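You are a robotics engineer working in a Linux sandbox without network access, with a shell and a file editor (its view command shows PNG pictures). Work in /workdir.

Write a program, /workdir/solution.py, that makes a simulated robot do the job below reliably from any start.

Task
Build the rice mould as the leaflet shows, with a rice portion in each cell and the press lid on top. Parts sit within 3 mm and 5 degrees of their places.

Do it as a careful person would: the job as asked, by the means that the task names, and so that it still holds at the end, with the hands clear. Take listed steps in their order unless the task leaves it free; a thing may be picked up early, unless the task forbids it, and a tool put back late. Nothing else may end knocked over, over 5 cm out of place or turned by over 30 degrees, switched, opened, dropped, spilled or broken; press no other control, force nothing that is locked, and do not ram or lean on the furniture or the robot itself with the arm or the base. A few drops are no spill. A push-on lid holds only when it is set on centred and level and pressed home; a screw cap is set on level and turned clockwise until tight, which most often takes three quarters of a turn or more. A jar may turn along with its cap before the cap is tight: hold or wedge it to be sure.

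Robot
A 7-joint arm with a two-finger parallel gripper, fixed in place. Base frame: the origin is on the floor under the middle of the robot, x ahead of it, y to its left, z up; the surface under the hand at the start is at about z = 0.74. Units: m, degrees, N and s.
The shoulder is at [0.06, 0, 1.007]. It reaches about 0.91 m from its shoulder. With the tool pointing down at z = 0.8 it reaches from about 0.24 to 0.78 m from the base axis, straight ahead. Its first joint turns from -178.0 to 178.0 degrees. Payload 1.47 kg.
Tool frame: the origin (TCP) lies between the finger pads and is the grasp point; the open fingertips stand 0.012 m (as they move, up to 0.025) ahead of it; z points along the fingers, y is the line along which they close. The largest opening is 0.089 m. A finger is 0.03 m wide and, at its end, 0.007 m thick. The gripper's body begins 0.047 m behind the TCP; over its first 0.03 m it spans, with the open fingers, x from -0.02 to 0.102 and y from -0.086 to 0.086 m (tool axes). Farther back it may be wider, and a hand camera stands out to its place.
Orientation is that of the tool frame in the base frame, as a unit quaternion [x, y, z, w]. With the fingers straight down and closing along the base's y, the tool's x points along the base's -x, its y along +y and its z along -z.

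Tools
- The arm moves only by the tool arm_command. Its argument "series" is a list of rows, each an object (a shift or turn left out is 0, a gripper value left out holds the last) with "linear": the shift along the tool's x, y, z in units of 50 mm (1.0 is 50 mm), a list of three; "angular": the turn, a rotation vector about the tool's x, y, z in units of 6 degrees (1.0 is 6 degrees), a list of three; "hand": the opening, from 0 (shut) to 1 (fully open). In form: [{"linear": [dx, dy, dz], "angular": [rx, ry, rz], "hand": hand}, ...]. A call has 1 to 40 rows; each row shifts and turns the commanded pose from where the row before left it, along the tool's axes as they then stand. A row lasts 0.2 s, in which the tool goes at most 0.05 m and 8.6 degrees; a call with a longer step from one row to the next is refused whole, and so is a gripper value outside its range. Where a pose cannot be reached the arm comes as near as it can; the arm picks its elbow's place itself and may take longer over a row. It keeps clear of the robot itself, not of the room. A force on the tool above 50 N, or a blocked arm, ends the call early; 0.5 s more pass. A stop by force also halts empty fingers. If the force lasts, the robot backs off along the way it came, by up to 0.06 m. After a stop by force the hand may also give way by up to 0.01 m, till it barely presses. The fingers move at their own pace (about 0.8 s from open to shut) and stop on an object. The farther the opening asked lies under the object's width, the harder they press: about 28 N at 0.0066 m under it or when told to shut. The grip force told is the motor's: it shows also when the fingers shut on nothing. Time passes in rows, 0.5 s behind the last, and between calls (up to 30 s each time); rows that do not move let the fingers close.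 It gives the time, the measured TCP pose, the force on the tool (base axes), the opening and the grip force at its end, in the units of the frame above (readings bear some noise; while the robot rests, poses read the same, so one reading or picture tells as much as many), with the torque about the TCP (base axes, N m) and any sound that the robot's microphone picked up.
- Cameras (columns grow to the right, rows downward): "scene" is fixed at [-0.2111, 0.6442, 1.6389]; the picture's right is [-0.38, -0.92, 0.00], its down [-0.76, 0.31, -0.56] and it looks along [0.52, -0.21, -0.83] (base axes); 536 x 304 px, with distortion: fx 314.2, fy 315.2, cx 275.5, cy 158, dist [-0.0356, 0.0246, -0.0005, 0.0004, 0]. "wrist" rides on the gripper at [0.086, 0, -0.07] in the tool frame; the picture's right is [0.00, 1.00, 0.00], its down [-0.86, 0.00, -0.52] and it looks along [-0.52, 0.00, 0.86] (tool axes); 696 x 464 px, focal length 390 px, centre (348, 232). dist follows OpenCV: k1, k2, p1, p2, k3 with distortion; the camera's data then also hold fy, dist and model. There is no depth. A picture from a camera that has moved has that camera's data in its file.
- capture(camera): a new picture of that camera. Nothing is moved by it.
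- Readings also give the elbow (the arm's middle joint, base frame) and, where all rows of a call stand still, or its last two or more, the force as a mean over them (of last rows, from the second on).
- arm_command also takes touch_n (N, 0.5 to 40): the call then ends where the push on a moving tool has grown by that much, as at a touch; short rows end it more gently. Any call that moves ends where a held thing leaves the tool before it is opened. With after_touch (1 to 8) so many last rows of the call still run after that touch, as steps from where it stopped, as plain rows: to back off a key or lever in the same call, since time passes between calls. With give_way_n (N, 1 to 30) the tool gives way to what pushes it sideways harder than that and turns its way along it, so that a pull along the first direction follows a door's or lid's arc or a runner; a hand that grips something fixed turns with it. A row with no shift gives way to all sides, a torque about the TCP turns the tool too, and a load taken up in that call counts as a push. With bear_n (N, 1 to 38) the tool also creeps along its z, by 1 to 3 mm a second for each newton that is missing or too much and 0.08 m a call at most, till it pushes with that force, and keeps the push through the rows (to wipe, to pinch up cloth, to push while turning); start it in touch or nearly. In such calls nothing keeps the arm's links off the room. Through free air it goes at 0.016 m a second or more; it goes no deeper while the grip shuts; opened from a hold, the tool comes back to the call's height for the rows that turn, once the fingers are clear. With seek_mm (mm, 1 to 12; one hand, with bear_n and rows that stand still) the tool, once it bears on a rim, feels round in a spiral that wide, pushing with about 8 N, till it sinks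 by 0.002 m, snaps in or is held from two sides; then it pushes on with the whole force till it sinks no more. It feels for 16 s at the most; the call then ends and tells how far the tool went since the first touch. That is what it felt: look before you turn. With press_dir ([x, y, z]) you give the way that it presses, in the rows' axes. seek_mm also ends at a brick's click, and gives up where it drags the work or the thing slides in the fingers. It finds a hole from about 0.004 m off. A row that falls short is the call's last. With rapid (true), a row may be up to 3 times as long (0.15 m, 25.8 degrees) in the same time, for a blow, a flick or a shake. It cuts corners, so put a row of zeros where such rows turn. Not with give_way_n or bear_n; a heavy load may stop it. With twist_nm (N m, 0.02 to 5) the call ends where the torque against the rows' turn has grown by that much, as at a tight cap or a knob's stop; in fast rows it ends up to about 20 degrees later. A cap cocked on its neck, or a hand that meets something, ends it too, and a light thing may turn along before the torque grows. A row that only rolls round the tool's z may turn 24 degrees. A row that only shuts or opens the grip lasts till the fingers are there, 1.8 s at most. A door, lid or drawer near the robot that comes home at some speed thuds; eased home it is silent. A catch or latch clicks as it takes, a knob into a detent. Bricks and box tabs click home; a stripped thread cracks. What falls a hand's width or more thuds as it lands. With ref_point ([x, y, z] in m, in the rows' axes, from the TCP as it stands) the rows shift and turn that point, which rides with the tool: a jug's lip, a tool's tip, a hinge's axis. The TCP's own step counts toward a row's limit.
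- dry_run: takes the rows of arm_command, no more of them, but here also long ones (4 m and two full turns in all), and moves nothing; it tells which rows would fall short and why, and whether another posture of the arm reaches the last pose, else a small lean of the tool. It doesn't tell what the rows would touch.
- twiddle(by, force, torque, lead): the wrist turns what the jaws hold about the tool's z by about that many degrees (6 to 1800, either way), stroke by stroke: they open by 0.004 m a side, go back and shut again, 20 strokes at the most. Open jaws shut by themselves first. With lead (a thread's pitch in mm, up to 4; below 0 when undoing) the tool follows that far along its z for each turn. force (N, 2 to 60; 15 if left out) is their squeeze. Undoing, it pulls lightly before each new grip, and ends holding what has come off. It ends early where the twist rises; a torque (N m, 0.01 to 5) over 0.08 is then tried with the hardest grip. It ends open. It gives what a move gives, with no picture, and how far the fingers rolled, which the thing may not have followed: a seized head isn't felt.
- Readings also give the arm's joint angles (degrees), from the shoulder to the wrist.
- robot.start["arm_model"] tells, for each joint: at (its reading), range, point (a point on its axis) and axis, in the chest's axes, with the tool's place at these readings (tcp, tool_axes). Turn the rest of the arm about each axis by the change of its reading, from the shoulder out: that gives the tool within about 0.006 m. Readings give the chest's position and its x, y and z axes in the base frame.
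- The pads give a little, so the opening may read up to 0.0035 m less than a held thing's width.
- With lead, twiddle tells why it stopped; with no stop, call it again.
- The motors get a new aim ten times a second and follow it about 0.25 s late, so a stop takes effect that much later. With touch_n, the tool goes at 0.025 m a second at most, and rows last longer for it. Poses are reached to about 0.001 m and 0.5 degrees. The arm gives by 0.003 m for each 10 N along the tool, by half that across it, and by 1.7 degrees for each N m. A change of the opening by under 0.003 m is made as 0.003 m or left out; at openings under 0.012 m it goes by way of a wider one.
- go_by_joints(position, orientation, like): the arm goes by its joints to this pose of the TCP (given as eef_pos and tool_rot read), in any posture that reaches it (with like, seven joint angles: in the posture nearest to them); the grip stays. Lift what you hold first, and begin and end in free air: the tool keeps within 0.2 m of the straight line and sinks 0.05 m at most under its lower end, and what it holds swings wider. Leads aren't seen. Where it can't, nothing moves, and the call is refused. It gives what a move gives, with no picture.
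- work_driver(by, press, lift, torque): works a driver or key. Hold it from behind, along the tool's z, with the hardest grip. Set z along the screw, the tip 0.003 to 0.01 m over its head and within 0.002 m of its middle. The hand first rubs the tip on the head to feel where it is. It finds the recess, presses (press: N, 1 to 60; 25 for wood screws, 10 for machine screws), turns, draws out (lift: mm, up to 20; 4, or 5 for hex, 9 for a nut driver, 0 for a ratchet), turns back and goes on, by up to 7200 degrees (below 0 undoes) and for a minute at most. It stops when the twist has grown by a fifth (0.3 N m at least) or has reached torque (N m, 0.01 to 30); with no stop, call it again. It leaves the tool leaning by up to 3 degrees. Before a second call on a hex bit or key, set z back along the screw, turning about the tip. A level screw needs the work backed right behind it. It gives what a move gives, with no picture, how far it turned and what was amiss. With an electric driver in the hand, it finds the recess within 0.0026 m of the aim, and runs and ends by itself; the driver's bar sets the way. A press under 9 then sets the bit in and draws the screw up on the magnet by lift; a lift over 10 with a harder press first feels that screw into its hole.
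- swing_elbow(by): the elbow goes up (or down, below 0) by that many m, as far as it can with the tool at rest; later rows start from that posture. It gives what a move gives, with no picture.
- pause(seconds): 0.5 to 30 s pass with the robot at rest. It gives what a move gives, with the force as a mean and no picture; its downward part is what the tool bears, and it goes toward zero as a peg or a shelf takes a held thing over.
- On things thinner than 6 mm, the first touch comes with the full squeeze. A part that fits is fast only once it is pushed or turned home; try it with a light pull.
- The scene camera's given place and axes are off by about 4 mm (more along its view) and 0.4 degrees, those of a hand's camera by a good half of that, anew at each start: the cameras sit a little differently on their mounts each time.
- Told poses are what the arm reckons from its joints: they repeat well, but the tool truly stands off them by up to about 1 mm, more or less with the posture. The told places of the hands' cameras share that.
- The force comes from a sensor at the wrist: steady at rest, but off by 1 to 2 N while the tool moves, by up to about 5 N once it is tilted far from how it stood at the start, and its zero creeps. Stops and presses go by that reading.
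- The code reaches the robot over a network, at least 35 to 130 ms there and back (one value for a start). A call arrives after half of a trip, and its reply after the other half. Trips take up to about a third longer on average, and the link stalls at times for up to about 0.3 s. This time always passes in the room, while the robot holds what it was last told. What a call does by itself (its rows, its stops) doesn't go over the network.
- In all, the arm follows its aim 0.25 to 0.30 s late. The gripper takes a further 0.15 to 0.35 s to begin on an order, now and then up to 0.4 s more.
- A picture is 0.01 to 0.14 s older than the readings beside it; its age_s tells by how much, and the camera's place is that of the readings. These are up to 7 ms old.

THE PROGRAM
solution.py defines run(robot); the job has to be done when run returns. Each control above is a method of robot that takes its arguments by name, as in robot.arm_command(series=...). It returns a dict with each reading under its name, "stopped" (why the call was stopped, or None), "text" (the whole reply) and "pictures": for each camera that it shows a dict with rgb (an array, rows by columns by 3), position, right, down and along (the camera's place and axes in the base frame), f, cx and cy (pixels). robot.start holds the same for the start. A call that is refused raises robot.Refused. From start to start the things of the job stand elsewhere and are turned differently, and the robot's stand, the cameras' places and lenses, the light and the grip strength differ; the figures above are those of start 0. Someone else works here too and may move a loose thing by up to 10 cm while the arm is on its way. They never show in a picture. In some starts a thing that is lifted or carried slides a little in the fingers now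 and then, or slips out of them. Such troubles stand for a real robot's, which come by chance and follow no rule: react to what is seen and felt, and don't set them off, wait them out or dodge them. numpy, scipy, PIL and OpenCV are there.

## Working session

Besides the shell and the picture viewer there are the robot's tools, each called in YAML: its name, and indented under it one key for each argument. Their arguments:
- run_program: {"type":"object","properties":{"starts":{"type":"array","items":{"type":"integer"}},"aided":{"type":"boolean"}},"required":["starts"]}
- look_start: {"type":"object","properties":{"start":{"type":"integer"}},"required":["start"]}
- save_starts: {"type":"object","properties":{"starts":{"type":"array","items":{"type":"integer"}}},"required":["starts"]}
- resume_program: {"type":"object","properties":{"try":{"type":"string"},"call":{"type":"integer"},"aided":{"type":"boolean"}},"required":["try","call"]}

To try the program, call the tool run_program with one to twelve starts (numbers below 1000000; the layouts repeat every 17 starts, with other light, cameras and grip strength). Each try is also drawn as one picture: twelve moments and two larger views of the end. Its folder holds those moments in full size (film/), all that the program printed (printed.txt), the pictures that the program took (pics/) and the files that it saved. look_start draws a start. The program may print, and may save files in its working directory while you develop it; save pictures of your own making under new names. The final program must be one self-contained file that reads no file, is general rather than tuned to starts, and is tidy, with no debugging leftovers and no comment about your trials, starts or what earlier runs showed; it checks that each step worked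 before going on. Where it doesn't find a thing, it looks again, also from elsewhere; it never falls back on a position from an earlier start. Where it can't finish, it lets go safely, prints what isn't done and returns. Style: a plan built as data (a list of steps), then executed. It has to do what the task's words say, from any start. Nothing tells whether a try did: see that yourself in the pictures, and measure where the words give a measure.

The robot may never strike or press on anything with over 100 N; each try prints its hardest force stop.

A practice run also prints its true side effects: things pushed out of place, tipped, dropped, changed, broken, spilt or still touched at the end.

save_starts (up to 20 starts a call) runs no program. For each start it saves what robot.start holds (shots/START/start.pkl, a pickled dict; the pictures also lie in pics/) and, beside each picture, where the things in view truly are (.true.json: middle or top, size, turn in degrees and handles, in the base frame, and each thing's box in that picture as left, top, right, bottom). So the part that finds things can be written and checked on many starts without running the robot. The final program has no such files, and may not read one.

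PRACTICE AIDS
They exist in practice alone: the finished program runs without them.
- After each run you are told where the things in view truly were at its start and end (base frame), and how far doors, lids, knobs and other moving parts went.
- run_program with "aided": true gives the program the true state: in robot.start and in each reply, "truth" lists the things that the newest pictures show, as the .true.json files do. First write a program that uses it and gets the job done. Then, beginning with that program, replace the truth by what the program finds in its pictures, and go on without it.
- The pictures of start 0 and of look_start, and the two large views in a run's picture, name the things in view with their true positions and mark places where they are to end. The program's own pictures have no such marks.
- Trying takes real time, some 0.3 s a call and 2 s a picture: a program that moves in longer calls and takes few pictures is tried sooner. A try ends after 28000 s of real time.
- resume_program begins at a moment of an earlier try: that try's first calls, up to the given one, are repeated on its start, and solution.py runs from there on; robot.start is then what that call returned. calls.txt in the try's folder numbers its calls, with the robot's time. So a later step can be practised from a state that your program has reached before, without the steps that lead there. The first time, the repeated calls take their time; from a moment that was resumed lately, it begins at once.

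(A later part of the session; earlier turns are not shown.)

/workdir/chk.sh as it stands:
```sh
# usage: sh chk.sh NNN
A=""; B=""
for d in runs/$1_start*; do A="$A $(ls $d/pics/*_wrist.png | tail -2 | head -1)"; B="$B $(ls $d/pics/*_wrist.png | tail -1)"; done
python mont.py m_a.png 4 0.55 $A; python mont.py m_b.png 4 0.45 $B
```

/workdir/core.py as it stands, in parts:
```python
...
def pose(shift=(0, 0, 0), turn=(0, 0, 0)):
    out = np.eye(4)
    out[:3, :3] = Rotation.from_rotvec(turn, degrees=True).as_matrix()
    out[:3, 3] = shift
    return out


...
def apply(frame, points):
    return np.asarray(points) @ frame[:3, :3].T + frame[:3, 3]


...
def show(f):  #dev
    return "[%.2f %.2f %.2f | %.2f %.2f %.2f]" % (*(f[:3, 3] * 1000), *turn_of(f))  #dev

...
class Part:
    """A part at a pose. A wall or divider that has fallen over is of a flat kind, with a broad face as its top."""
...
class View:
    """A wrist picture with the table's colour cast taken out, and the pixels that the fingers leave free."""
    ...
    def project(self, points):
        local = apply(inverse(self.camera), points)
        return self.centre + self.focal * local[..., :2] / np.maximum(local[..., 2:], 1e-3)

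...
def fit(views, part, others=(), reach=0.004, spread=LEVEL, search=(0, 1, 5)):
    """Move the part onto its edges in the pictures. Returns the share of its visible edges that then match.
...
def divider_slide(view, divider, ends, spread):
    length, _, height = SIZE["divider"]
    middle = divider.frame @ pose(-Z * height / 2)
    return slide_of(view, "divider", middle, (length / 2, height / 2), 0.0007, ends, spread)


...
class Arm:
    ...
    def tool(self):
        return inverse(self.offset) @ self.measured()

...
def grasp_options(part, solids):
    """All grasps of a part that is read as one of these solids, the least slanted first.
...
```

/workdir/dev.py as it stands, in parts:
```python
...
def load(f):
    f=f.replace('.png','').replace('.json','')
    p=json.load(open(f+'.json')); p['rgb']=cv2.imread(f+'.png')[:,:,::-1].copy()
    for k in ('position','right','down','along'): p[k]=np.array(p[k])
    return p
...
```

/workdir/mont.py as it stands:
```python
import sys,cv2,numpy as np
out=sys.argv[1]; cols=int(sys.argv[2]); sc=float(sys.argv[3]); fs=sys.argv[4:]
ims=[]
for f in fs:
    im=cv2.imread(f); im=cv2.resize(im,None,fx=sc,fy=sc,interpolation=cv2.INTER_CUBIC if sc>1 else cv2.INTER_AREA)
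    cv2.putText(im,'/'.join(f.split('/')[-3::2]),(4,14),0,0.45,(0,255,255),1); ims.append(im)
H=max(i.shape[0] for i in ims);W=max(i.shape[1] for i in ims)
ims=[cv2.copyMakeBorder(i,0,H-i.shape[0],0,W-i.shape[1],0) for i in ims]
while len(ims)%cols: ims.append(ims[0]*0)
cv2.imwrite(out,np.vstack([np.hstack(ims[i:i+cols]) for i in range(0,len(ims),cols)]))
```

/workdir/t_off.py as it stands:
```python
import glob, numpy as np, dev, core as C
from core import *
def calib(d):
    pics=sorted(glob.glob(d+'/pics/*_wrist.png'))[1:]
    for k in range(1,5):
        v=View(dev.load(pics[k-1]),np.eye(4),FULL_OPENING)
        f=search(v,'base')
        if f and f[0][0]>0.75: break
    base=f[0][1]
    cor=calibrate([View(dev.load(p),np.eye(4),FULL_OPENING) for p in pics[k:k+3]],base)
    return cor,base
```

run_program:
  starts: [184,185,186,187,188,189,190,191,192,193,194,195]

```text
start 184: the program ran to its end; ended at 515 s after 347 calls; force stops 0; side effects: none; picture: runs/052_start184/film.png
truly, at the start (base frame, m): mould base middle [0.6, -0.054, 0.753], turned -79.0 degrees; slotted wall middle [0.741, 0.18, 0.765], turned -98.0 degrees; slotted wall middle [0.636, 0.293, 0.765], turned 86.0 degrees; divider middle [0.538, 0.347, 0.772], turned -87.0 degrees; divider middle [0.54, 0.311, 0.772], turned -87.0 degrees; divider middle [0.542, 0.275, 0.772], turned -87.0 degrees; divider middle [0.544, 0.239, 0.772], turned -87.0 degrees; divider middle [0.546, 0.203, 0.772], turned -87.0 degrees; divider middle [0.548, 0.167, 0.772], turned -87.0 degrees; rice portion middle [0.551, -0.314, 0.76], turned -93.0 degrees; rice portion middle [0.548, -0.384, 0.76], turned -93.0 degrees; rice portion middle [0.544, -0.454, 0.76], turned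 -93.0 degrees; rice portion middle [0.631, -0.353, 0.76], turned -93.0 degrees; rice portion middle [0.628, -0.422, 0.76], turned -93.0 degrees; press lid middle [0.758, -0.096, 0.764], turned -93.0 degrees
truly, at the end (base frame, m): mould base middle [0.6, -0.054, 0.753], turned -79.0 degrees; slotted wall middle [0.565, -0.061, 0.781], turned 101.0 degrees; slotted wall middle [0.634, -0.047, 0.781], turned -79.0 degrees; divider middle [0.622, -0.167, 0.786], turned -79.0 degrees; press lid middle [0.599, -0.055, 0.824], turned -79.0 degrees; mould leaflet middle [0.975, -0.021, 0.873], turned -96.0 degrees; divider rack middle [0.543, 0.255, 0.751], turned -87.0 degrees; red tray middle [0.589, -0.386, 0.745], turned -93.0 degrees
divider 3: a move was stopped: stopped in row 2: the held thing left the tool; the commanded pose is now the measured one

start 185: the program ran to its end; ended at 570 s after 389 calls; force stops 0; side effects: none; picture: runs/052_start185/film.png
truly, at the start (base frame, m): mould base middle [0.593, -0.049, 0.753], turned -79.0 degrees; slotted wall middle [0.807, 0.28, 0.765], turned -97.0 degrees; slotted wall middle [0.667, 0.279, 0.765], turned 91.0 degrees; divider middle [0.582, 0.366, 0.772], turned -102.0 degrees; divider middle [0.575, 0.33, 0.772], turned -102.0 degrees; divider middle [0.568, 0.295, 0.772], turned -102.0 degrees; divider middle [0.56, 0.26, 0.772], turned -102.0 degrees; divider middle [0.553, 0.225, 0.772], turned -102.0 degrees; divider middle [0.546, 0.189, 0.772], turned -102.0 degrees; rice portion middle [0.494, -0.324, 0.76], turned -78.0 degrees; rice portion middle [0.509, -0.392, 0.76], turned -78.0 degrees; rice portion middle [0.524, -0.461, 0.76], turned -78.0 degrees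; rice portion middle [0.581, -0.34, 0.76], turned -78.0 degrees; rice portion middle [0.596, -0.409, 0.76], turned -78.0 degrees; press lid middle [0.779, -0.017, 0.764], turned 77.0 degrees; divider rack middle [0.564, 0.278, 0.751], turned -102.0 degrees
truly, at the end (base frame, m): mould base middle [0.593, -0.049, 0.753], turned -79.0 degrees; slotted wall middle [0.559, -0.057, 0.781], turned 101.0 degrees; slotted wall middle [0.627, -0.043, 0.781], turned -79.0 degrees; divider middle [0.616, -0.162, 0.786], turned -79.0 degrees; press lid middle [0.592, -0.05, 0.824], turned 101.0 degrees; divider rack middle [0.564, 0.277, 0.751], turned -102.0 degrees; red tray middle [0.549, -0.384, 0.745], turned -78.0 degrees; mould leaflet middle [1.01, 0.065, 0.873], turned -83.0 degrees
divider 6: the divider does not sit in the fingers as it should
divider 6: the divider does not sit in the fingers as it should
divider 6: the divider does not sit in the fingers as it should
divider 6: the divider does not sit in the fingers as it should

start 186: the program ran to its end; ended at 472 s after 327 calls; force stops 0; side effects: none; picture: runs/052_start186/film.png
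truly, at the start (base frame, m): mould base middle [0.499, -0.044, 0.753], turned 49.0 degrees; slotted wall middle [0.722, 0.261, 0.765], turned -96.0 degrees; slotted wall middle [0.614, 0.292, 0.765], turned 103.0 degrees; divider middle [0.478, 0.347, 0.772], turned -96.0 degrees; divider middle [0.474, 0.312, 0.772], turned -96.0 degrees; divider middle [0.47, 0.276, 0.772], turned -96.0 degrees; divider middle [0.466, 0.24, 0.772], turned -96.0 degrees; divider middle [0.462, 0.204, 0.772], turned -96.0 degrees; divider middle [0.459, 0.168, 0.772], turned -96.0 degrees; rice portion middle [0.543, -0.3, 0.76], turned -105.0 degrees; rice portion middle [0.525, -0.367, 0.76], turned -105.0 degrees; rice portion middle [0.507, -0.435, 0.76], turned -105.0 degrees; rice portion middle [0.613, -0.355, 0.76], turned -105.0 degrees; rice portion middle [0.595, -0.422, 0.76], turned -105.0 degrees; press lid middle [0.766, -0.161, 0.764], turned 96.0 degrees; divider rack middle [0.468, 0.258, 0.751], turned -96.0 degrees
truly, at the end (base frame, m): mould base middle [0.499, -0.044, 0.753], turned 49.0 degrees; slotted wall middle [0.525, -0.067, 0.781], turned -131.0 degrees; slotted wall middle [0.472, -0.021, 0.781], turned 49.0 degrees; press lid middle [0.499, -0.044, 0.824], turned 49.0 degrees; red tray middle [0.565, -0.378, 0.745], turned -105.0 degrees; divider rack middle [0.468, 0.256, 0.751], turned -96.0 degrees

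start 187: the program ran to its end; ended at 462 s after 324 calls; force stops 0; side effects: none; picture: runs/052_start187/film.png
truly, at the start (base frame, m): mould base middle [0.353, 0.315, 0.753], turned -56.0 degrees; slotted wall middle [0.33, 0.713, 0.765], turned -55.0 degrees; slotted wall middle [0.261, 0.631, 0.765], turned 149.0 degrees; divider middle [0.121, 0.64, 0.772], turned -46.0 degrees; divider middle [0.146, 0.614, 0.772], turned -46.0 degrees; divider middle [0.171, 0.588, 0.772], turned -46.0 degrees; divider middle [0.196, 0.562, 0.772], turned -46.0 degrees; divider middle [0.221, 0.536, 0.772], turned -46.0 degrees; divider middle [0.246, 0.51, 0.772], turned -46.0 degrees; rice portion middle [0.645, 0.139, 0.76], turned -18.0 degrees; rice portion middle [0.711, 0.117, 0.76], turned -18.0 degrees; rice portion middle [0.778, 0.096, 0.76], turned -18.0 degrees; rice portion middle [0.703, 0.206, 0.76], turned -18.0 degrees; rice portion middle [0.77, 0.185, 0.76], turned -18.0 degrees; press lid middle [0.536, 0.483, 0.764], turned 118.0 degrees; divider rack middle [0.183, 0.575, 0.751], turned -46.0 degrees
truly, at the end (base frame, m): mould base middle [0.353, 0.315, 0.753], turned -56.0 degrees; slotted wall middle [0.382, 0.334, 0.781], turned -56.0 degrees; slotted wall middle [0.323, 0.295, 0.781], turned 124.0 degrees; divider middle [0.289, 0.411, 0.786], turned -56.0 degrees; press lid middle [0.352, 0.314, 0.824], turned 124.0 degrees; divider rack middle [0.184, 0.574, 0.751], turned -46.0 degrees

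start 188: the program ran to its end; ended at 463 s after 321 calls; force stops 0; side effects: none; picture: runs/052_start188/film.png
truly, at the start (base frame, m): mould base middle [0.38, 0.035, 0.753], turned -142.0 degrees; slotted wall middle [0.673, 0.37, 0.765], turned -74.0 degrees; slotted wall middle [0.585, 0.39, 0.765], turned 95.0 degrees; divider middle [0.407, 0.403, 0.772], turned -84.0 degrees; divider middle [0.411, 0.367, 0.772], turned -84.0 degrees; divider middle [0.415, 0.332, 0.772], turned -84.0 degrees; divider middle [0.419, 0.296, 0.772], turned -84.0 degrees; divider middle [0.423, 0.26, 0.772], turned -84.0 degrees; divider middle [0.427, 0.224, 0.772], turned -84.0 degrees; rice portion middle [0.587, -0.19, 0.76], turned -124.0 degrees; rice portion middle [0.547, -0.248, 0.76], turned -124.0 degrees; rice portion middle [0.508, -0.305, 0.76], turned -124.0 degrees; rice portion middle [0.635, -0.265, 0.76], turned -124.0 degrees; rice portion middle [0.596, -0.322, 0.76], turned -124.0 degrees; press lid middle [0.628, 0.047, 0.764], turned -104.0 degrees; red tray middle [0.581, -0.271, 0.745], turned -124.0 degrees
truly, at the end (base frame, m): mould base middle [0.38, 0.035, 0.753], turned -142.0 degrees; slotted wall middle [0.401, 0.007, 0.781], turned -142.0 degrees; slotted wall middle [0.358, 0.063, 0.781], turned 38.0 degrees; press lid middle [0.38, 0.035, 0.824], turned -142.0 degrees; divider rack middle [0.417, 0.312, 0.751], turned -83.0 degrees; red tray middle [0.581, -0.271, 0.745], turned -124.0 degrees

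start 189: the program ran to its end; ended at 483 s after 322 calls; force stops 0; side effects: none; picture: runs/052_start189/film.png
truly, at the start (base frame, m): mould base middle [0.534, -0.006, 0.753], turned -73.0 degrees; slotted wall middle [0.775, 0.32, 0.765], turned -91.0 degrees; slotted wall middle [0.66, 0.345, 0.765], turned 85.0 degrees; divider middle [0.561, 0.385, 0.772], turned -101.0 degrees; divider middle [0.554, 0.35, 0.772], turned -101.0 degrees; divider middle [0.547, 0.315, 0.772], turned -101.0 degrees; divider middle [0.54, 0.279, 0.772], turned -101.0 degrees; divider middle [0.533, 0.244, 0.772], turned -101.0 degrees; divider middle [0.526, 0.209, 0.772], turned -101.0 degrees; rice portion middle [0.538, -0.263, 0.76], turned -114.0 degrees; rice portion middle [0.51, -0.327, 0.76], turned -114.0 degrees; rice portion middle [0.481, -0.391, 0.76], turned -114.0 degrees; rice portion middle [0.599, -0.328, 0.76], turned -114.0 degrees; rice portion middle [0.57, -0.392, 0.76], turned -114.0 degrees; press lid middle [0.75, 0.013, 0.764], turned -103.0 degrees; red tray middle [0.547, -0.344, 0.745], turned -114.0 degrees
truly, at the end (base frame, m): mould base middle [0.534, -0.006, 0.753], turned -73.0 degrees; slotted wall middle [0.501, -0.016, 0.781], turned 107.0 degrees; slotted wall middle [0.568, 0.004, 0.781], turned -73.0 degrees; divider middle [0.5, 0.104, 0.786], turned -73.0 degrees; press lid middle [0.534, -0.006, 0.824], turned 107.0 degrees; divider rack middle [0.543, 0.295, 0.751], turned -101.0 degrees; red tray middle [0.547, -0.344, 0.745], turned -114.0 degrees; mould leaflet middle [0.965, 0.108, 0.873], turned -93.0 degrees

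start 190: the program ran to its end; ended at 497 s after 338 calls; force stops 0; side effects: none; picture: runs/052_start190/film.png
truly, at the start (base frame, m): mould base middle [0.493, -0.064, 0.753], turned 10.0 degrees; slotted wall middle [0.716, 0.339, 0.765], turned -90.0 degrees; slotted wall middle [0.615, 0.339, 0.765], turned 74.0 degrees; divider middle [0.457, 0.39, 0.772], turned -77.0 degrees; divider middle [0.466, 0.355, 0.772], turned -77.0 degrees; divider middle [0.474, 0.32, 0.772], turned -77.0 degrees; divider middle [0.482, 0.285, 0.772], turned -77.0 degrees; divider middle [0.491, 0.25, 0.772], turned -77.0 degrees; divider middle [0.499, 0.215, 0.772], turned -77.0 degrees; rice portion middle [0.537, -0.236, 0.76], turned -91.0 degrees; rice portion middle [0.536, -0.306, 0.76], turned -91.0 degrees; rice portion middle [0.535, -0.376, 0.76], turned -91.0 degrees; rice portion middle [0.618, -0.272, 0.76], turned -91.0 degrees; rice portion middle [0.617, -0.342, 0.76], turned -91.0 degrees; press lid middle [0.585, 0.105, 0.764], turned -10.0 degrees; red tray middle [0.577, -0.307, 0.745], turned -91.0 degrees
truly, at the end (base frame, m): mould base middle [0.493, -0.064, 0.753], turned 10.0 degrees; slotted wall middle [0.499, -0.099, 0.781], turned -170.0 degrees; slotted wall middle [0.487, -0.03, 0.781], turned 10.0 degrees; press lid middle [0.494, -0.064, 0.824], turned 10.0 degrees; red tray middle [0.577, -0.307, 0.745], turned -91.0 degrees
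divider 6: the divider is not in the fingers

start 191: the program ran to its end; ended at 467 s after 320 calls; force stops 0; side effects: none; picture: runs/052_start191/film.png
truly, at the start (base frame, m): mould base middle [0.433, 0.116, 0.753], turned 175.0 degrees; slotted wall middle [0.683, 0.365, 0.765], turned -113.0 degrees; slotted wall middle [0.575, 0.341, 0.765], turned 91.0 degrees; divider middle [0.495, 0.478, 0.772], turned -109.0 degrees; divider middle [0.483, 0.444, 0.772], turned -109.0 degrees; divider middle [0.471, 0.41, 0.772], turned -109.0 degrees; divider middle [0.46, 0.376, 0.772], turned -109.0 degrees; divider middle [0.448, 0.342, 0.772], turned -109.0 degrees; divider middle [0.436, 0.308, 0.772], turned -109.0 degrees; rice portion middle [0.538, -0.165, 0.76], turned -86.0 degrees; rice portion middle [0.543, -0.234, 0.76], turned -86.0 degrees; rice portion middle [0.548, -0.304, 0.76], turned -86.0 degrees; rice portion middle [0.622, -0.193, 0.76], turned -86.0 degrees; rice portion middle [0.627, -0.263, 0.76], turned -86.0 degrees; press lid middle [0.682, 0.059, 0.764], turned -79.0 degrees
truly, at the end (base frame, m): mould base middle [0.433, 0.116, 0.753], turned 175.0 degrees; slotted wall middle [0.43, 0.081, 0.781], turned 175.0 degrees; slotted wall middle [0.436, 0.151, 0.781], turned -5.0 degrees; divider middle [0.318, 0.127, 0.786], turned -5.0 degrees; press lid middle [0.433, 0.117, 0.824], turned -5.0 degrees; divider rack middle [0.465, 0.392, 0.751], turned -109.0 degrees

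start 192: the program ran to its end; ended at 469 s after 327 calls; force stops 0; side effects: none; picture: runs/052_start192/film.png
truly, at the start (base frame, m): mould base middle [0.46, 0.059, 0.753], turned -94.0 degrees; slotted wall middle [0.593, 0.335, 0.765], turned -87.0 degrees; slotted wall middle [0.659, 0.336, 0.765], turned 76.0 degrees; divider middle [0.348, 0.458, 0.772], turned -82.0 degrees; divider middle [0.353, 0.422, 0.772], turned -82.0 degrees; divider middle [0.358, 0.386, 0.772], turned -82.0 degrees; divider middle [0.363, 0.351, 0.772], turned -82.0 degrees; divider middle [0.368, 0.315, 0.772], turned -82.0 degrees; divider middle [0.373, 0.279, 0.772], turned -82.0 degrees; rice portion middle [0.389, -0.196, 0.76], turned -87.0 degrees; rice portion middle [0.393, -0.266, 0.76], turned -87.0 degrees; rice portion middle [0.396, -0.336, 0.76], turned -87.0 degrees; rice portion middle [0.473, -0.227, 0.76], turned -87.0 degrees; rice portion middle [0.476, -0.297, 0.76], turned -87.0 degrees; press lid middle [0.616, -0.055, 0.764], turned -79.0 degrees; divider rack middle [0.36, 0.369, 0.751], turned -82.0 degrees
truly, at the end (base frame, m): mould base middle [0.46, 0.059, 0.753], turned -94.0 degrees; slotted wall middle [0.495, 0.056, 0.781], turned -94.0 degrees; slotted wall middle [0.425, 0.061, 0.781], turned 86.0 degrees; divider middle [0.452, -0.056, 0.786], turned -94.0 degrees; press lid middle [0.462, 0.059, 0.824], turned 86.0 degrees; red tray middle [0.434, -0.264, 0.745], turned -87.0 degrees; divider rack middle [0.361, 0.366, 0.751], turned -83.0 degrees; mould leaflet middle [0.879, -0.043, 0.873], turned -83.0 degrees
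rice portion 4: the rice is not where it was

start 193: the program ran to its end; ended at 491 s after 330 calls; force stops 0; side effects: none; picture: runs/052_start193/film.png
truly, at the start (base frame, m): mould base middle [0.534, 0.026, 0.753], turned -22.0 degrees; slotted wall middle [0.853, 0.356, 0.765], turned -112.0 degrees; slotted wall middle [0.735, 0.375, 0.765], turned 89.0 degrees; divider middle [0.602, 0.425, 0.772], turned -127.0 degrees; divider middle [0.58, 0.396, 0.772], turned -127.0 degrees; divider middle [0.559, 0.367, 0.772], turned -127.0 degrees; divider middle [0.538, 0.338, 0.772], turned -127.0 degrees; divider middle [0.516, 0.309, 0.772], turned -127.0 degrees; divider middle [0.495, 0.28, 0.772], turned -127.0 degrees; rice portion middle [0.667, -0.174, 0.76], turned -110.0 degrees; rice portion middle [0.642, -0.24, 0.76], turned -110.0 degrees; rice portion middle [0.618, -0.305, 0.76], turned -110.0 degrees; rice portion middle [0.731, -0.235, 0.76], turned -110.0 degrees; rice portion middle [0.707, -0.301, 0.76], turned -110.0 degrees; press lid middle [0.785, 0.081, 0.764], turned -82.0 degrees
truly, at the end (base frame, m): mould base middle [0.534, 0.026, 0.753], turned -22.0 degrees; slotted wall middle [0.522, -0.006, 0.781], turned 158.0 degrees; slotted wall middle [0.548, 0.058, 0.781], turned -22.0 degrees; press lid middle [0.535, 0.026, 0.824], turned -22.0 degrees; divider rack middle [0.546, 0.35, 0.751], turned -126.0 degrees; red tray middle [0.681, -0.254, 0.745], turned -110.0 degrees

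start 194: the program ran to its end; ended at 479 s after 323 calls; force stops 0; side effects: none; picture: runs/052_start194/film.png
truly, at the start (base frame, m): mould base middle [0.59, 0.057, 0.753], turned 12.0 degrees; slotted wall middle [0.632, 0.408, 0.765], turned -84.0 degrees; slotted wall middle [0.587, 0.359, 0.765], turned 92.0 degrees; divider middle [0.509, 0.46, 0.772], turned -107.0 degrees; divider middle [0.498, 0.425, 0.772], turned -107.0 degrees; divider middle [0.488, 0.391, 0.772], turned -107.0 degrees; divider middle [0.477, 0.356, 0.772], turned -107.0 degrees; divider middle [0.466, 0.322, 0.772], turned -107.0 degrees; divider middle [0.455, 0.288, 0.772], turned -107.0 degrees; rice portion middle [0.516, -0.163, 0.76], turned -63.0 degrees; rice portion middle [0.547, -0.226, 0.76], turned -63.0 degrees; rice portion middle [0.578, -0.289, 0.76], turned -63.0 degrees; rice portion middle [0.605, -0.158, 0.76], turned -63.0 degrees; rice portion middle [0.636, -0.221, 0.76], turned -63.0 degrees; press lid middle [0.723, 0.342, 0.764], turned 84.0 degrees; divider rack middle [0.482, 0.374, 0.751], turned -107.0 degrees
truly, at the end (base frame, m): mould base middle [0.59, 0.057, 0.753], turned 12.0 degrees; slotted wall middle [0.596, 0.023, 0.781], turned -168.0 degrees; slotted wall middle [0.582, 0.091, 0.781], turned 12.0 degrees; press lid middle [0.591, 0.057, 0.824], turned 12.0 degrees; red tray middle [0.584, -0.208, 0.745], turned -63.0 degrees; mould leaflet middle [0.916, 0.017, 0.873], turned -92.0 degrees; divider rack middle [0.481, 0.372, 0.751], turned -107.0 degrees

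start 195: the program ran to its end; ended at 451 s after 322 calls; force stops 0; side effects: none; picture: runs/052_start195/film.png
truly, at the start (base frame, m): mould base middle [0.392, -0.055, 0.753], turned 65.0 degrees; slotted wall middle [0.625, 0.248, 0.765], turned -93.0 degrees; slotted wall middle [0.582, 0.275, 0.765], turned 90.0 degrees; divider middle [0.435, 0.326, 0.772], turned -88.0 degrees; divider middle [0.437, 0.29, 0.772], turned -88.0 degrees; divider middle [0.438, 0.254, 0.772], turned -88.0 degrees; divider middle [0.439, 0.218, 0.772], turned -88.0 degrees; divider middle [0.441, 0.182, 0.772], turned -88.0 degrees; divider middle [0.442, 0.146, 0.772], turned -88.0 degrees; rice portion middle [0.415, -0.308, 0.76], turned -103.0 degrees; rice portion middle [0.399, -0.377, 0.76], turned -103.0 degrees; rice portion middle [0.382, -0.445, 0.76], turned -103.0 degrees; rice portion middle [0.486, -0.362, 0.76], turned -103.0 degrees; rice portion middle [0.47, -0.43, 0.76], turned -103.0 degrees; press lid middle [0.608, -0.087, 0.764], turned -107.0 degrees; divider rack middle [0.439, 0.236, 0.751], turned -88.0 degrees
truly, at the end (base frame, m): mould base middle [0.392, -0.055, 0.753], turned 65.0 degrees; slotted wall middle [0.423, -0.07, 0.781], turned -115.0 degrees; slotted wall middle [0.36, -0.04, 0.781], turned 65.0 degrees; divider middle [0.343, -0.159, 0.786], turned -115.0 degrees; press lid middle [0.392, -0.055, 0.824], turned -115.0 degrees; divider rack middle [0.439, 0.233, 0.751], turned -88.0 degrees; red tray middle [0.438, -0.386, 0.745], turned -103.0 degrees
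```

```bash
cd /workdir && sh chk.sh 052 && ls runs/052_start185/pics | wc -l && ls runs/052_start185/pics | tr '\n' ' ' | head -c 1500; cat pics_at.py; cat runs/052_start185/printed.txt
```

```text
130
000_scene.json 000_scene.png 000_wrist.json 000_wrist.png 003_wrist.json 003_wrist.png 007_wrist.json 007_wrist.png 011_wrist.json 011_wrist.png 015_wrist.json 015_wrist.png 018_wrist.json 018_wrist.png 022_wrist.json 022_wrist.png 026_wrist.json 026_wrist.png 030_wrist.json 030_wrist.png 042_wrist.json 042_wrist.png 047_wrist.json 047_wrist.png 054_wrist.json 054_wrist.png 060_wrist.json 060_wrist.png 072_wrist.json 072_wrist.png 077_wrist.json 077_wrist.png 084_wrist.json 084_wrist.png 090_wrist.json 090_wrist.png 101_wrist.json 101_wrist.png 108_wrist.json 108_wrist.png 114_wrist.json 114_wrist.png 124_wrist.json 124_wrist.png 129_wrist.json 129_wrist.png 142_wrist.json 142_wrist.png 145_wrist.json 145_wrist.png 149_wrist.json 149_wrist.png 153_wrist.json 153_wrist.png 163_wrist.json 163_wrist.png 167_wrist.json 167_wrist.png 180_wrist.json 180_wrist.png 184_wrist.json 184_wrist.png 187_wrist.json 187_wrist.png 191_wrist.json 191_wrist.png 201_wrist.json 201_wrist.png 208_wrist.json 208_wrist.png 214_wrist.json 214_wrist.png 224_wrist.json 224_wrist.png 231_wrist.json 231_wrist.png 237_wrist.json 237_wrist.png 247_wrist.json 247_wrist.png 254_wrist.json 254_wrist.png 259_wrist.json 259_wrist.png 269_wrist.json 269_wrist.png 275_wrist.json 275_wrist.png 281_wrist.json 281_wrist.png 290_wrist.json 290_wrist.png 297_wrist.json 297_wrist.png 302_wrist.json 302_wrist.png 312_wrist.json 312_wrist.png 319_wrist.json 319_wrist.png 324_wrist.json 324_wrist.png 333_wrist.json 333_wrimport sys,glob,json,re
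d=sys.argv[1]; calls=[l.split() for l in open(d+'/calls.txt')]
caps=[float(c[1]) for c in calls if len(c)>3 and c[3]=='capture']
pics=sorted(glob.glob(d+'/pics/*_wrist.png'),key=lambda p:int(p.split('/')[-1].split('_')[0]))[1:]
assert len(caps)==len(pics),(len(caps),len(pics))
for t in sys.argv[2:]: print(pics[min(range(len(caps)),key=lambda k:abs(caps[k]-float(t)))],end=' ')
divider 6: the divider does not sit in the fingers as it should
divider 6: the divider does not sit in the fingers as it should
divider 6: the divider does not sit in the fingers as it should
divider 6: the divider does not sit in the fingers as it should
```

View /workdir/m_a.png

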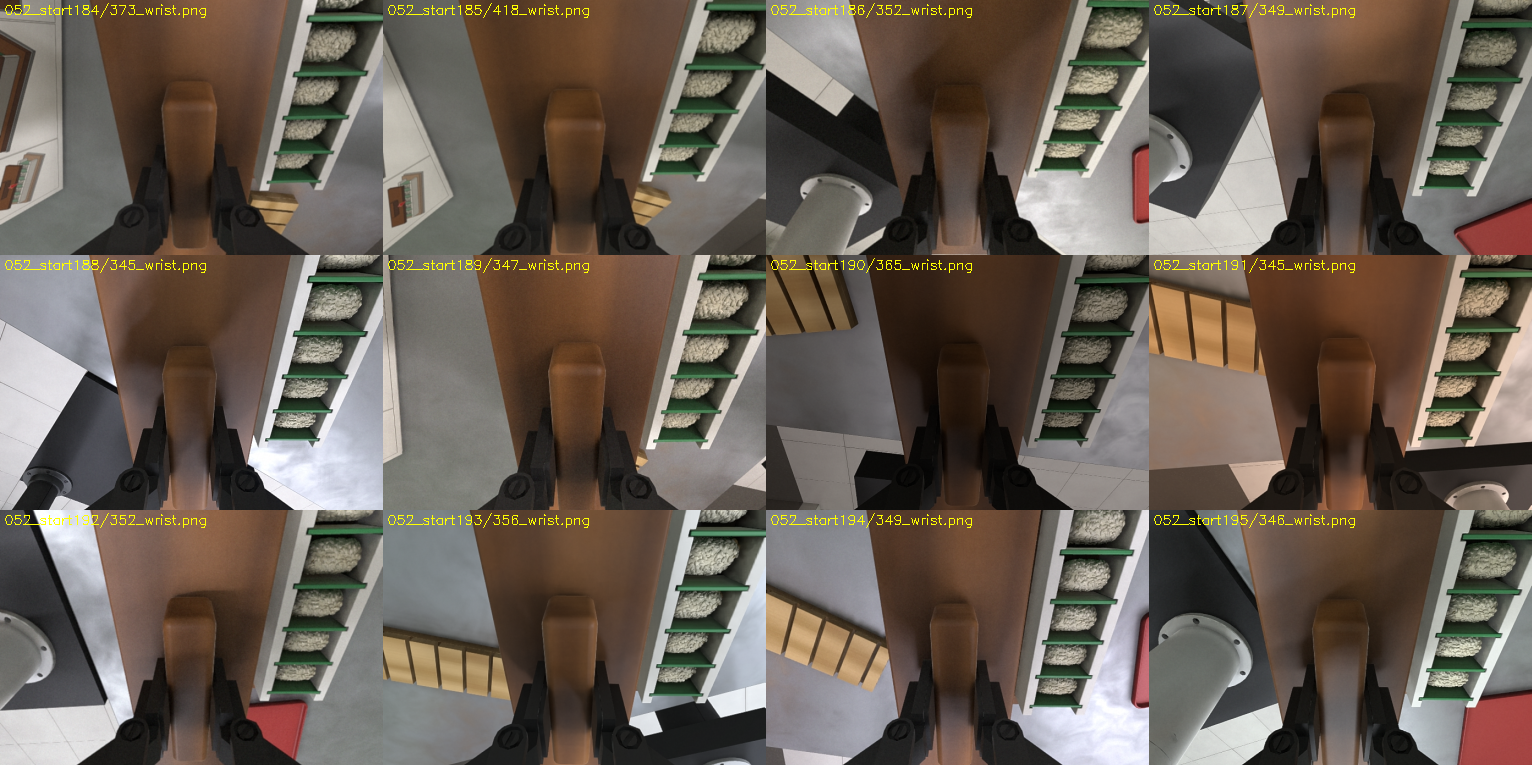

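View /workdir/m_b.png

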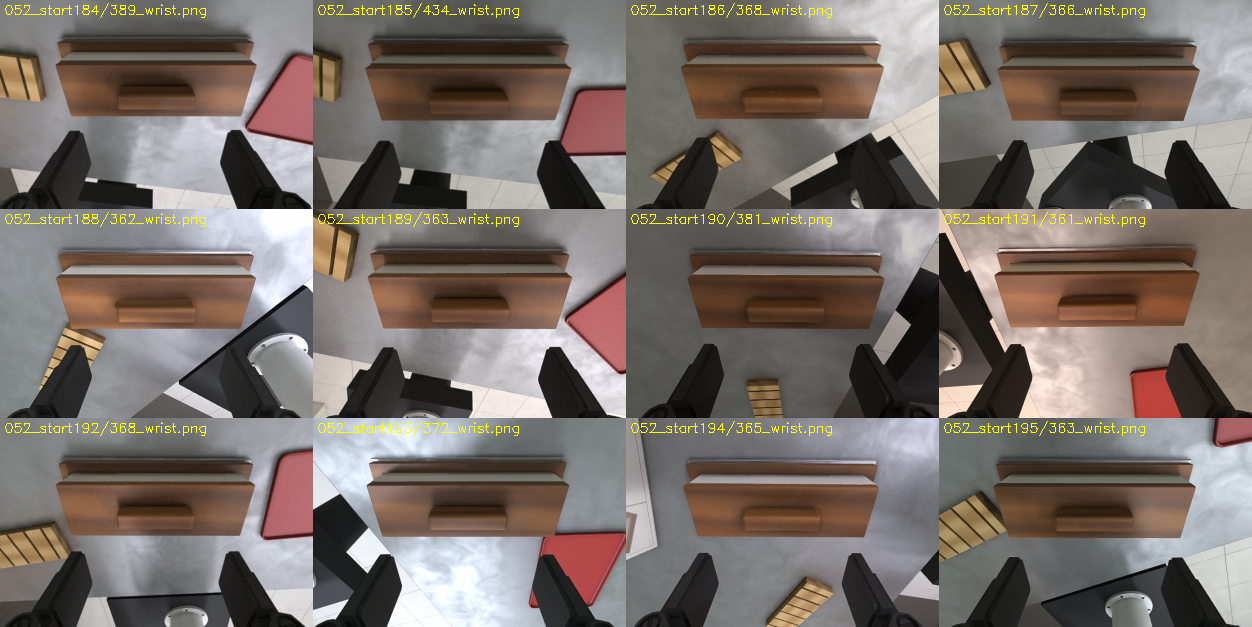

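```bash
cd /workdir && sed -n '200,275p' runs/052_start185/calls.txt | cut -c1-60 | grep -n capture | tr '\n' ' '; P=runs/052_start185/pics; python mont.py o.png 3 0.7 $P/231_wrist.png $P/237_wrist.png $P/247_wrist.png $P/254_wrist.png $P/259_wrist.png $P/269_wrist.png; sed -n '/^def divider_slide/,/^def [a-z_]*(/p' src/*.py | head -20
```

```text
4:203 301.5 s capture 13:212 314.5 s capture 19:218 326.3 s capture 24:223 332.1 s capture 33:232 345.1 s capture 39:238 356.9 s capture 44:243 362.4 s capture 53:252 376.0 s capture 59:258 388.0 s capture 64:263 393.3 s capture 73:272 406.0 s capture def divider_slide(view, divider, ends, spread):
    length, _, height = SIZE["divider"]
    middle = divider.frame @ pose(-Z * height / 2)
    return slide_of(view, "divider", middle, (length / 2, height / 2), 0.0007, ends, spread)


def calibrate(views, base):
```

View /workdir/o.png

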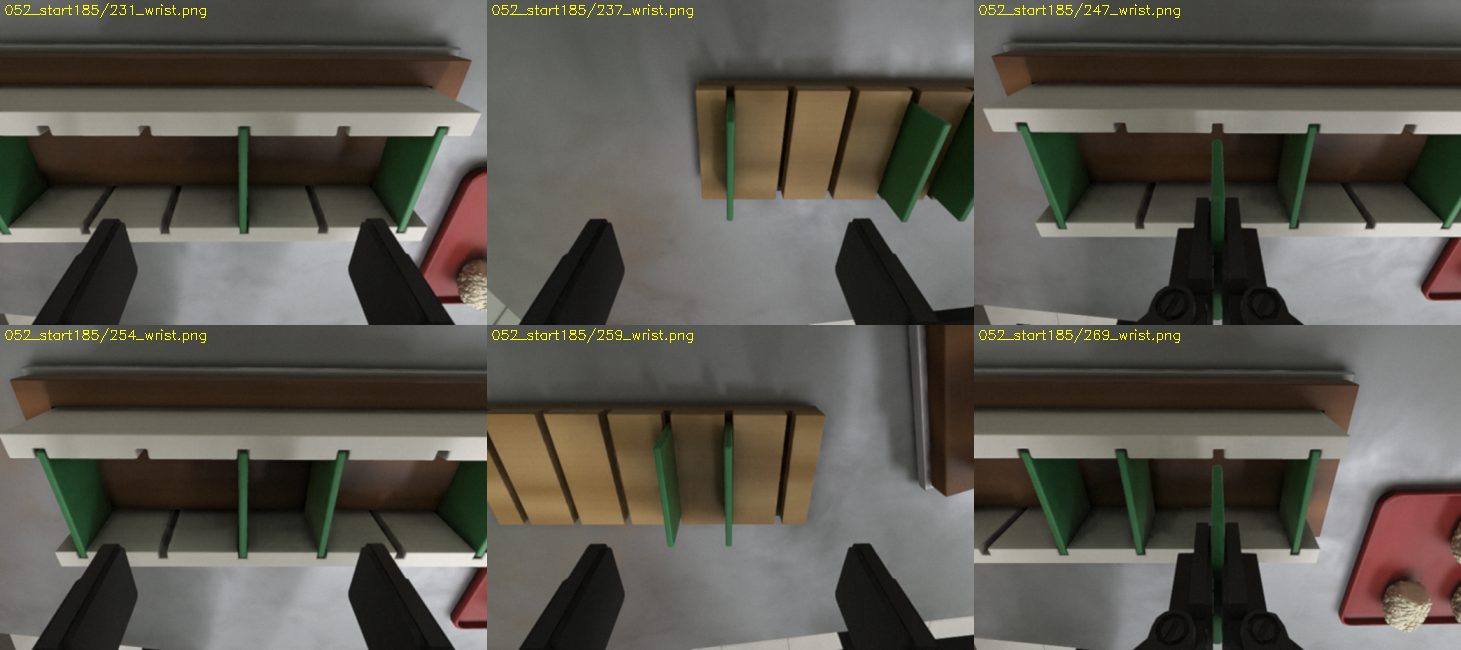

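```bash
cd /workdir && P=runs/052_start185/pics; python mont.py o.png 3 0.7 $P/114_wrist.png $P/124_wrist.png $P/129_wrist.png $P/163_wrist.png $P/167_wrist.png $P/201_wrist.png
```

```text
(no output)
```

View /workdir/o.png

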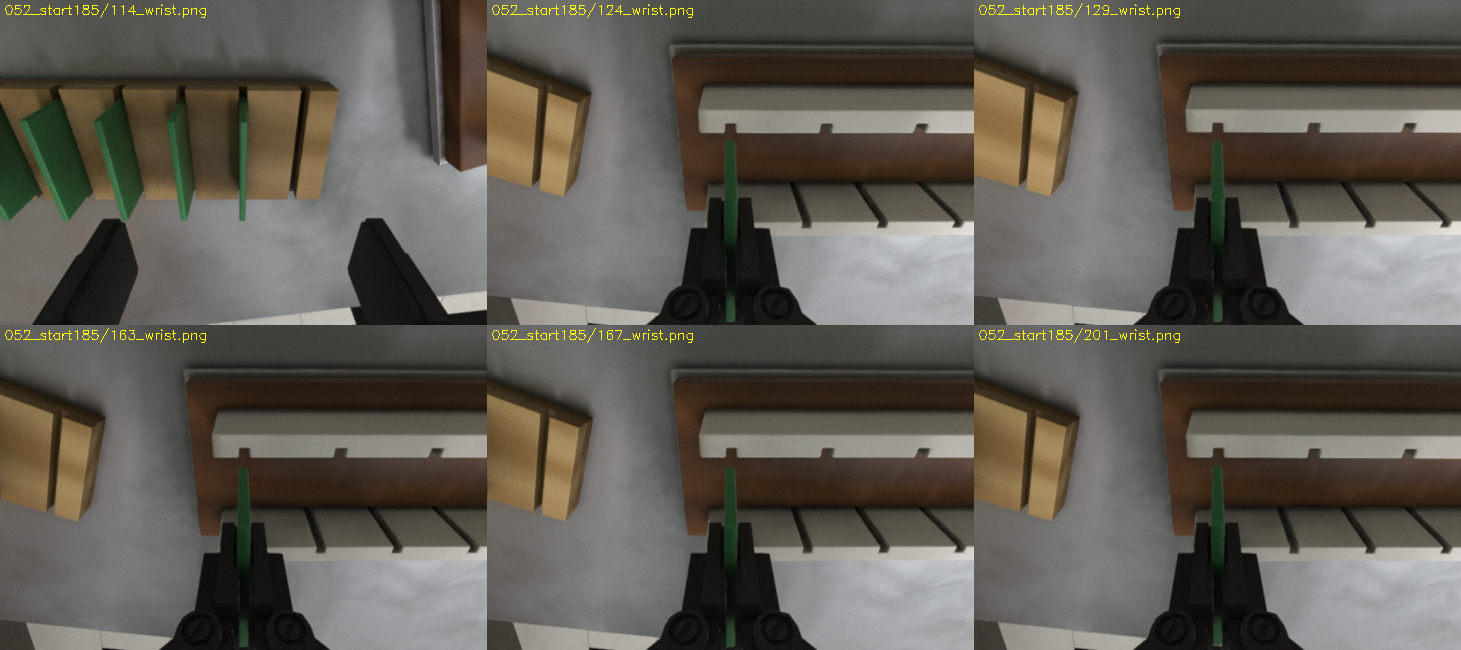

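```bash
cd /workdir && sed -n '1,95p' src/30_view.py; cat runs/052_start185/pics/124_wrist.json | head -c 900; head -20 t_146.py
```

```text
# ---------------------------------------------------------------- pictures and edge fitting

def camera_frame(picture):
    frame = np.eye(4)
    axes = np.column_stack([picture["right"], picture["down"], picture["along"]])
    frame[:3, :3], frame[:3, 3] = Rotation.from_matrix(axes).as_matrix(), picture["position"]
    return frame


def ramp(value, low, high):
    return np.clip((value - low) / (high - low), 0, 1)


class View:
    """A wrist picture with the table's colour cast taken out, and the pixels that the fingers leave free."""

    def __init__(self, picture, correction, opening):
        self.told = camera_frame(picture)
        self.tool = self.told @ inverse(MOUNT)
        self.camera = self.told @ correction
        self.focal, self.centre = picture["f"], np.array([picture["cx"], picture["cy"]]) - 0.5
        rgb = np.asarray(picture["rgb"], np.float32)
        some = rgb[::4, ::4].reshape(-1, 3) + 1
        grey = some[(some.min(1) > 0.78 * some.max(1)) & (some.min(1) > 50) & (some.max(1) < 245)]
        if len(grey) < 300:
            grey = np.full((1, 3), 128, np.float32)
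        self.rgb = rgb / np.median(grey / grey.mean(1, keepdims=True), axis=0)
        self.grey = float(np.median(grey))
        covered = np.zeros(rgb.shape[:2], np.uint8)
        for frame, half in finger_boxes(self.tool, opening):
            self.paint(covered, box_corners(frame, half))
        for sign in (-1, 1):
            link = [(x, sign * y, z) for x in (-0.02, 0.02) for y, z in
                    ((opening / 2 + 0.02, fingertip(opening) - 0.045), (opening / 2 + 0.035, -0.05), (0.02, -0.05))]
            self.paint(covered, apply(self.tool, link))
        self.free = cv2.dilate(covered, np.ones((9, 9), np.uint8)) == 0
        self.free[:2], self.free[-2:], self.free[:, :2], self.free[:, -2:] = False, False, False, False

    def project(self, points):
        local = apply(inverse(self.camera), points)
        return self.centre + self.focal * local[..., :2] / np.maximum(local[..., 2:], 1e-3)

    def ground(self, pixels, height):
        """Where the rays through these pixels meet a level plane."""
        flat = (np.asarray(pixels, float) - self.centre) / self.focal
        rays = np.concatenate([flat, np.ones_like(flat[..., :1])], -1) @ self.camera[:3, :3].T
        return self.camera[:3, 3] + rays * (height - self.camera[2, 3]) / np.minimum(rays[..., 2:], -0.05)

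    def paint(self, mask, points):
        hull = cv2.convexHull(np.clip(self.project(points), -5000, 5000).round().astype(np.int32))
        cv2.fillConvexPoly(mask, hull, 1)

    def without(self, parts, margin=0.001):
        """The same view with the pixels of these parts left out."""
        covered = np.zeros(self.free.shape, np.uint8)
        for frame, half in (box for part in parts for box in part.boxes()):
            corners = box_corners(frame, half + margin)
            inside = np.linspace(corners[:4], corners[4:], 30).reshape(-1, 3)
            inside = inside[apply(inverse(self.camera), inside)[:, 2] > 0.02]
            if len(inside):
                self.paint(covered, inside)
        other = copy.copy(self)
        other.free = self.free & (covered == 0)
        return other

    def sample(self, image, pixels):
        pixels = np.asarray(pixels, np.float32)
        grid = pixels.reshape(len(pixels), -1, 2)
        out = cv2.remap(image, grid[..., 0], grid[..., 1], cv2.INTER_LINEAR, borderMode=cv2.BORDER_REPLICATE)
        return out.reshape(pixels.shape[:-1] + image.shape[2:])

    def shows(self, points, boxes=()):
        """Which points lie in the free picture with none of the boxes in front of them."""
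        pixel = np.clip(self.project(points).round(), 0, np.array(self.free.shape[::-1]) - 1).astype(int)
        seen = self.free[pixel[..., 1], pixel[..., 0]]
        for frame, half in boxes:
            eye = apply(inverse(frame), self.camera[:3, 3])
            rays = apply(inverse(frame), points) - eye + 1e-9
            near, far = (-half - eye) / rays, (half - eye) / rays
            enter, leave = np.minimum(near, far).max(-1), np.maximum(near, far).min(-1)
            seen &= ~((enter < leave) & (enter < 0.995) & (leave > 0))
        return seen

    def colour(self, kind):
        """How much each pixel looks like that kind of part, from 0 to 1."""
        smooth = cv2.GaussianBlur(self.rgb, (0, 0), 1.0) + 4
        red, green, blue = np.log(smooth).transpose(2, 0, 1)
        warm, yellow, light = red - green, green - blue, smooth.mean(2) / self.grey
        if kind.endswith("divider"):
            like = ramp(-warm, 0.04, 0.14) * ramp(yellow, 0.0, 0.06)
        elif kind in ("base", "lid"):
            like = ramp(warm, 0.1, 0.22) * ramp(-warm, -0.8, -0.65) * ramp(yellow / np.maximum(warm, 0.1), 0.2, 0.45)
        elif kind == "rice":
            like = (ramp(warm, -0.15, -0.08) * ramp(-warm, -0.3, -0.15) * ramp(warm + yellow, 0.03, 0.1)
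{"position": [0.6551, 0.0815, 0.9308], "right": [0.197, -0.9804, 0.0034], "down": [-0.8374, -0.1665, 0.5205], "along": [-0.5097, -0.1055, -0.8539], "f": 389.6, "cx": 348.0, "cy": 232.0, "age_s": 0.047}from t_off import *
import pickle,time,cv2
d='runs/038_start146'
cor,base=calib(d); print(show(cor),show(base.frame))
class R: pass
r=R(); r.start=pickle.load(open('shots/10/start.pkl','rb')); b=Bench(r); b.base=base; b.upset=True
ims=[]
for n in (43,47,51,55,60,72,89,94):
    v=View(dev.load(f'{d}/pics/{n:03d}_wrist.png'),cor,FULL_OPENING)
    t=time.time(); f=b.findings(v,'wall')
    print(n,'%.1fs'%(time.time()-t)); 
    for q,p in f: print('    %.2f'%q,p.kind,show(p.frame))
    ims.append(dev.draw(v,[p for q,p in f]))
cv2.imwrite('o.png',dev.tile(ims[:4],2))
```

```bash
cd /workdir && sh mk.sh && cat > t_185.py <<'E'
from t_off import *
import core
d='runs/052_start185'
cor,base=calib(d); print(show(cor))
g=next(core.grasp_options(Part('divider',np.eye(4)),[Part('divider',np.eye(4))]))[0]
for n in (101,124,129,163,167,201,224,247):
    v=View(dev.load(f'{d}/pics/{n:03d}_wrist.png'),cor,0.004)
    held=Part('divider',v.tool@g.held.frame)
    s=[divider_slide(v,held,ends=e,spread=(0.005,0.005)) for e in ((1,),(-1,),(1,-1))]
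    print(n,[None if x is None else (x*1000).round(1) for x in s], v.project(apply(held.frame,[(0.033,0,0),(-0.033,0,0)])).round(0).tolist(),end=' ')
    if s[2] is not None: held.frame=held.frame@pose(s[2])
    print('fit %.2f'%fit([v],held,(),0,(0,0.001,0,0.1,0,0.5)))
E
OMP_NUM_THREADS=1 python t_185.py; sed -n '95,200p' src/30_view.py
```

```text
[-1.26 -2.16 3.35 | 0.10 0.57 -0.02]
101 [array([-0.,  0.,  0.]), array([-0.2,  0. ,  0.3]), array([0.3, 0. , 0.6])] [[349.0, 284.0], [348.0, 456.0]] fit 0.85
124 [array([ 0.2,  0. , -0.1]), None, None] [[349.0, 284.0], [348.0, 456.0]] fit 0.95
129 [array([ 0.2,  0. , -0.1]), None, None] [[349.0, 284.0], [348.0, 456.0]] fit 0.95
163 [array([-0.4,  0. ,  0.2]), None, None] [[349.0, 284.0], [348.0, 456.0]] fit 0.92
167 [array([-0.5,  0. ,  0.3]), None, None] [[349.0, 284.0], [348.0, 456.0]] fit 0.93
201 [array([ 0.2,  0. , -0.1]), array([-0.5,  0. ,  0.9]), array([1.1, 0. , 1.8])] [[349.0, 284.0], [348.0, 456.0]] fit 0.94
224 [array([ 0.5,  0. , -0.3]), array([-0.1,  0. ,  0.2]), array([1.1, 0. , 0.8])] [[349.0, 284.0], [348.0, 456.0]] fit 0.85
247 [array([ 0.7,  0. , -0.4]), array([-0.2,  0. ,  0.3]), array([1.6, 0. , 1.3])] [[349.0, 284.0], [348.0, 456.0]] fit 0.99
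            like = (ramp(warm, -0.15, -0.08) * ramp(-warm, -0.3, -0.15) * ramp(warm + yellow, 0.03, 0.1)
                    * ramp(light, 0.4, 0.8))
        elif kind == "rack":
            like = ramp(yellow, 0.12, 0.25) * ramp(yellow - warm, -0.02, 0.1)
        else:
            like = ramp(light, 0.95, 1.3) * ramp(-np.abs(warm), -0.2, -0.12) * ramp(-np.abs(yellow), -0.3, -0.2)
        return like.astype(np.float32)


class Scan:
    """Edge strength along short lines across each visible edge point of a part."""

    STEP = 0.5

    def __init__(self, view, part, others, reach):
        points = EDGES[part.kind]
        eye = apply(inverse(part.frame), view.camera[:3, 3]) - points["at"]
        face, side = (points["face"] * eye).sum(1) > 0, (points["side"] * eye).sum(1) > 0
        points = points[np.where(points["outline"], face != side, face)]
        boxes = [(frame, half + 0.0025) for other in others for frame, half in other.boxes()] + part.boxes()[1:2]
        points = points[view.shows(apply(part.frame, points["at"]), boxes)]
        self.points, self.view = points, view
        if len(points) < 4:
            return
        to_camera = inverse(view.camera) @ part.frame
        local = apply(to_camera, points["at"])
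        pixel = view.centre + view.focal * local[:, :2] / local[:, 2:]
        # Pixel shift per shift of the point, in the camera's axes.
        slope = np.concatenate([np.tile(np.eye(2), (len(local), 1, 1)), -(local[:, :2] / local[:, 2:])[..., None]], 2)
        slope *= (view.focal / local[:, 2])[:, None, None]
        along = np.einsum("nij,nj->ni", slope, points["along"] @ to_camera[:3, :3].T)
        along /= np.linalg.norm(along, axis=1, keepdims=True) + 1e-9
        across = along[:, ::-1] * (1, -1)
        outward = (points["side"] + points["face"] * points["outline"][:, None]) @ to_camera[:3, :3].T
        across *= np.where(np.einsum("ni,nij,nj->n", across, slope, outward) < 0, -1, 1)[:, None]
        pull = np.einsum("ni,nij->nj", across, slope)
        pixel += across * (points["round"] * np.linalg.norm(pull, axis=1))[:, None]
        self.scale = float(np.median(view.focal / local[:, 2]))
        in_part = pull @ to_camera[:3, :3]
        self.by_part = np.hstack([in_part, np.radians(np.cross(points["at"], in_part))])
        self.by_camera = -np.hstack([pull, np.radians(np.cross(local, pull))])
        span = np.ceil(min(reach * self.scale, 90) + 6)
        self.offsets = np.arange(-span, span + 0.1, self.STEP)
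        line = pixel[:, None] + self.offsets[:, None] * across[:, None]
        rgb = sum(view.sample(view.rgb, line + shift * along[:, None]) for shift in (-1, 0, 1)) / 3
        change = gaussian_filter1d(rgb, 1.3, axis=1, order=1) / self.STEP
        logs = np.log(gaussian_filter1d(rgb, 1.5, axis=1) + 8)
        red, green, blue = (np.roll(logs, 4, axis=1) - np.roll(logs, -4, axis=1)).transpose(2, 0, 1)
        browner, lighter = ramp(red - blue, 0.03, 0.15), ramp((red + green + blue) / 3, 0.0, 0.06)
        gates = np.stack([browner, ramp(green - red, 0.03, 0.15), lighter, (1 + lighter) / 2, (1 + browner) / 2])
        self.sharp = np.linalg.norm(change, axis=2) / np.sqrt(3)
        self.strength = self.sharp * gates[points["look"], np.arange(len(points))]
        self.strength *= view.sample(view.free.astype(np.float32), line) > 0.99
        self.strength[:, :4] = self.strength[:, -4:] = 0

    def scores(self, changes, slack):
        """How well the edges match after each of these changes of the part's pose."""
        good = self.strength / (self.strength + 5) * self.points["weight"][:, None]
        good = maximum_filter1d(good, 2 * int(slack * self.scale / self.STEP) + 1, axis=1)
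        index = (changes @ self.by_part.T - self.offsets[0]) / self.STEP
        index = np.clip(index.round().astype(int), 0, len(self.offsets) - 1)
        return good[np.arange(len(good)), index].sum(1)

    def nearest(self, window):
        """The offset of the best edge within the window, in pixels, and how far it is trusted."""
        peak = (self.sharp >= np.roll(self.sharp, 1, 1)) & (self.sharp > np.roll(self.sharp, -1, 1))
        inside = np.abs(self.offsets) <= 1.5 * window
        liking = self.strength * peak * np.exp(-0.5 * (self.offsets / window) ** 2) * inside
        best, row = np.clip(liking.argmax(1), 1, len(self.offsets) - 2), np.arange(len(liking))
        before, at, after = (self.sharp[row, best + k] for k in (-1, 0, 1))
        between = 0.5 * (before - after) / np.minimum(before - 2 * at + after, -1e-6)
        offset = self.offsets[best] + self.STEP * np.clip(between, -1, 1)
        trust = ramp(self.strength[row, best], 1.5, 5.0) * (liking[row, best] > 0)
        return np.where(trust > 0, offset, 0.0), trust

    def matching(self):
        """How surely each point lies on an edge in the picture."""
        slack = max(1.3, 0.0006 * self.scale)
        offsets, trust = self.nearest(1.2 * slack)
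        return trust * (np.abs(offsets) < slack)


def scans_of(views, part, others, reach):
    scans = [Scan(view, part, others, reach) for view in views]
    return [scan for scan in scans if len(scan.points) >= 4]


def robust_step(rows, offsets, trust, spread, moved, window):
    """Least-squares change that cancels the offsets, held to the starting point by the spread of each unknown."""
    free = spread > 0
    step, weights = np.zeros(len(spread)), trust.copy()
    for _ in range(4):
        weighted = rows[:, free] * spread[free] * weights[:, None]
        normal = weighted.T @ (rows[:, free] * spread[free]) + np.eye(free.sum())
        step[free] = spread[free] * np.linalg.solve(normal, weighted.T @ offsets - moved[free] / spread[free])
        weights = trust / (1 + ((offsets - rows @ step) / (0.3 * window)) ** 2) ** 2
    return step


# How far a part's pose may give in a fit: shifts along and turns about its x, y and z.
LEVEL = (0.01, 0.01, 0, 0, 0, 3.0)
LOOSE = (0.01, 0.01, 0.005, 0.4, 0.4, 3.0)
ASKEW = {kind: (0.01, 0.01, 0.01, roll, 4.0, 3.0) for kind, roll in (("wall", 0.4), ("flat wall", 8.0), ("lid", 8.0))}


def match(views, part, others=()):
```

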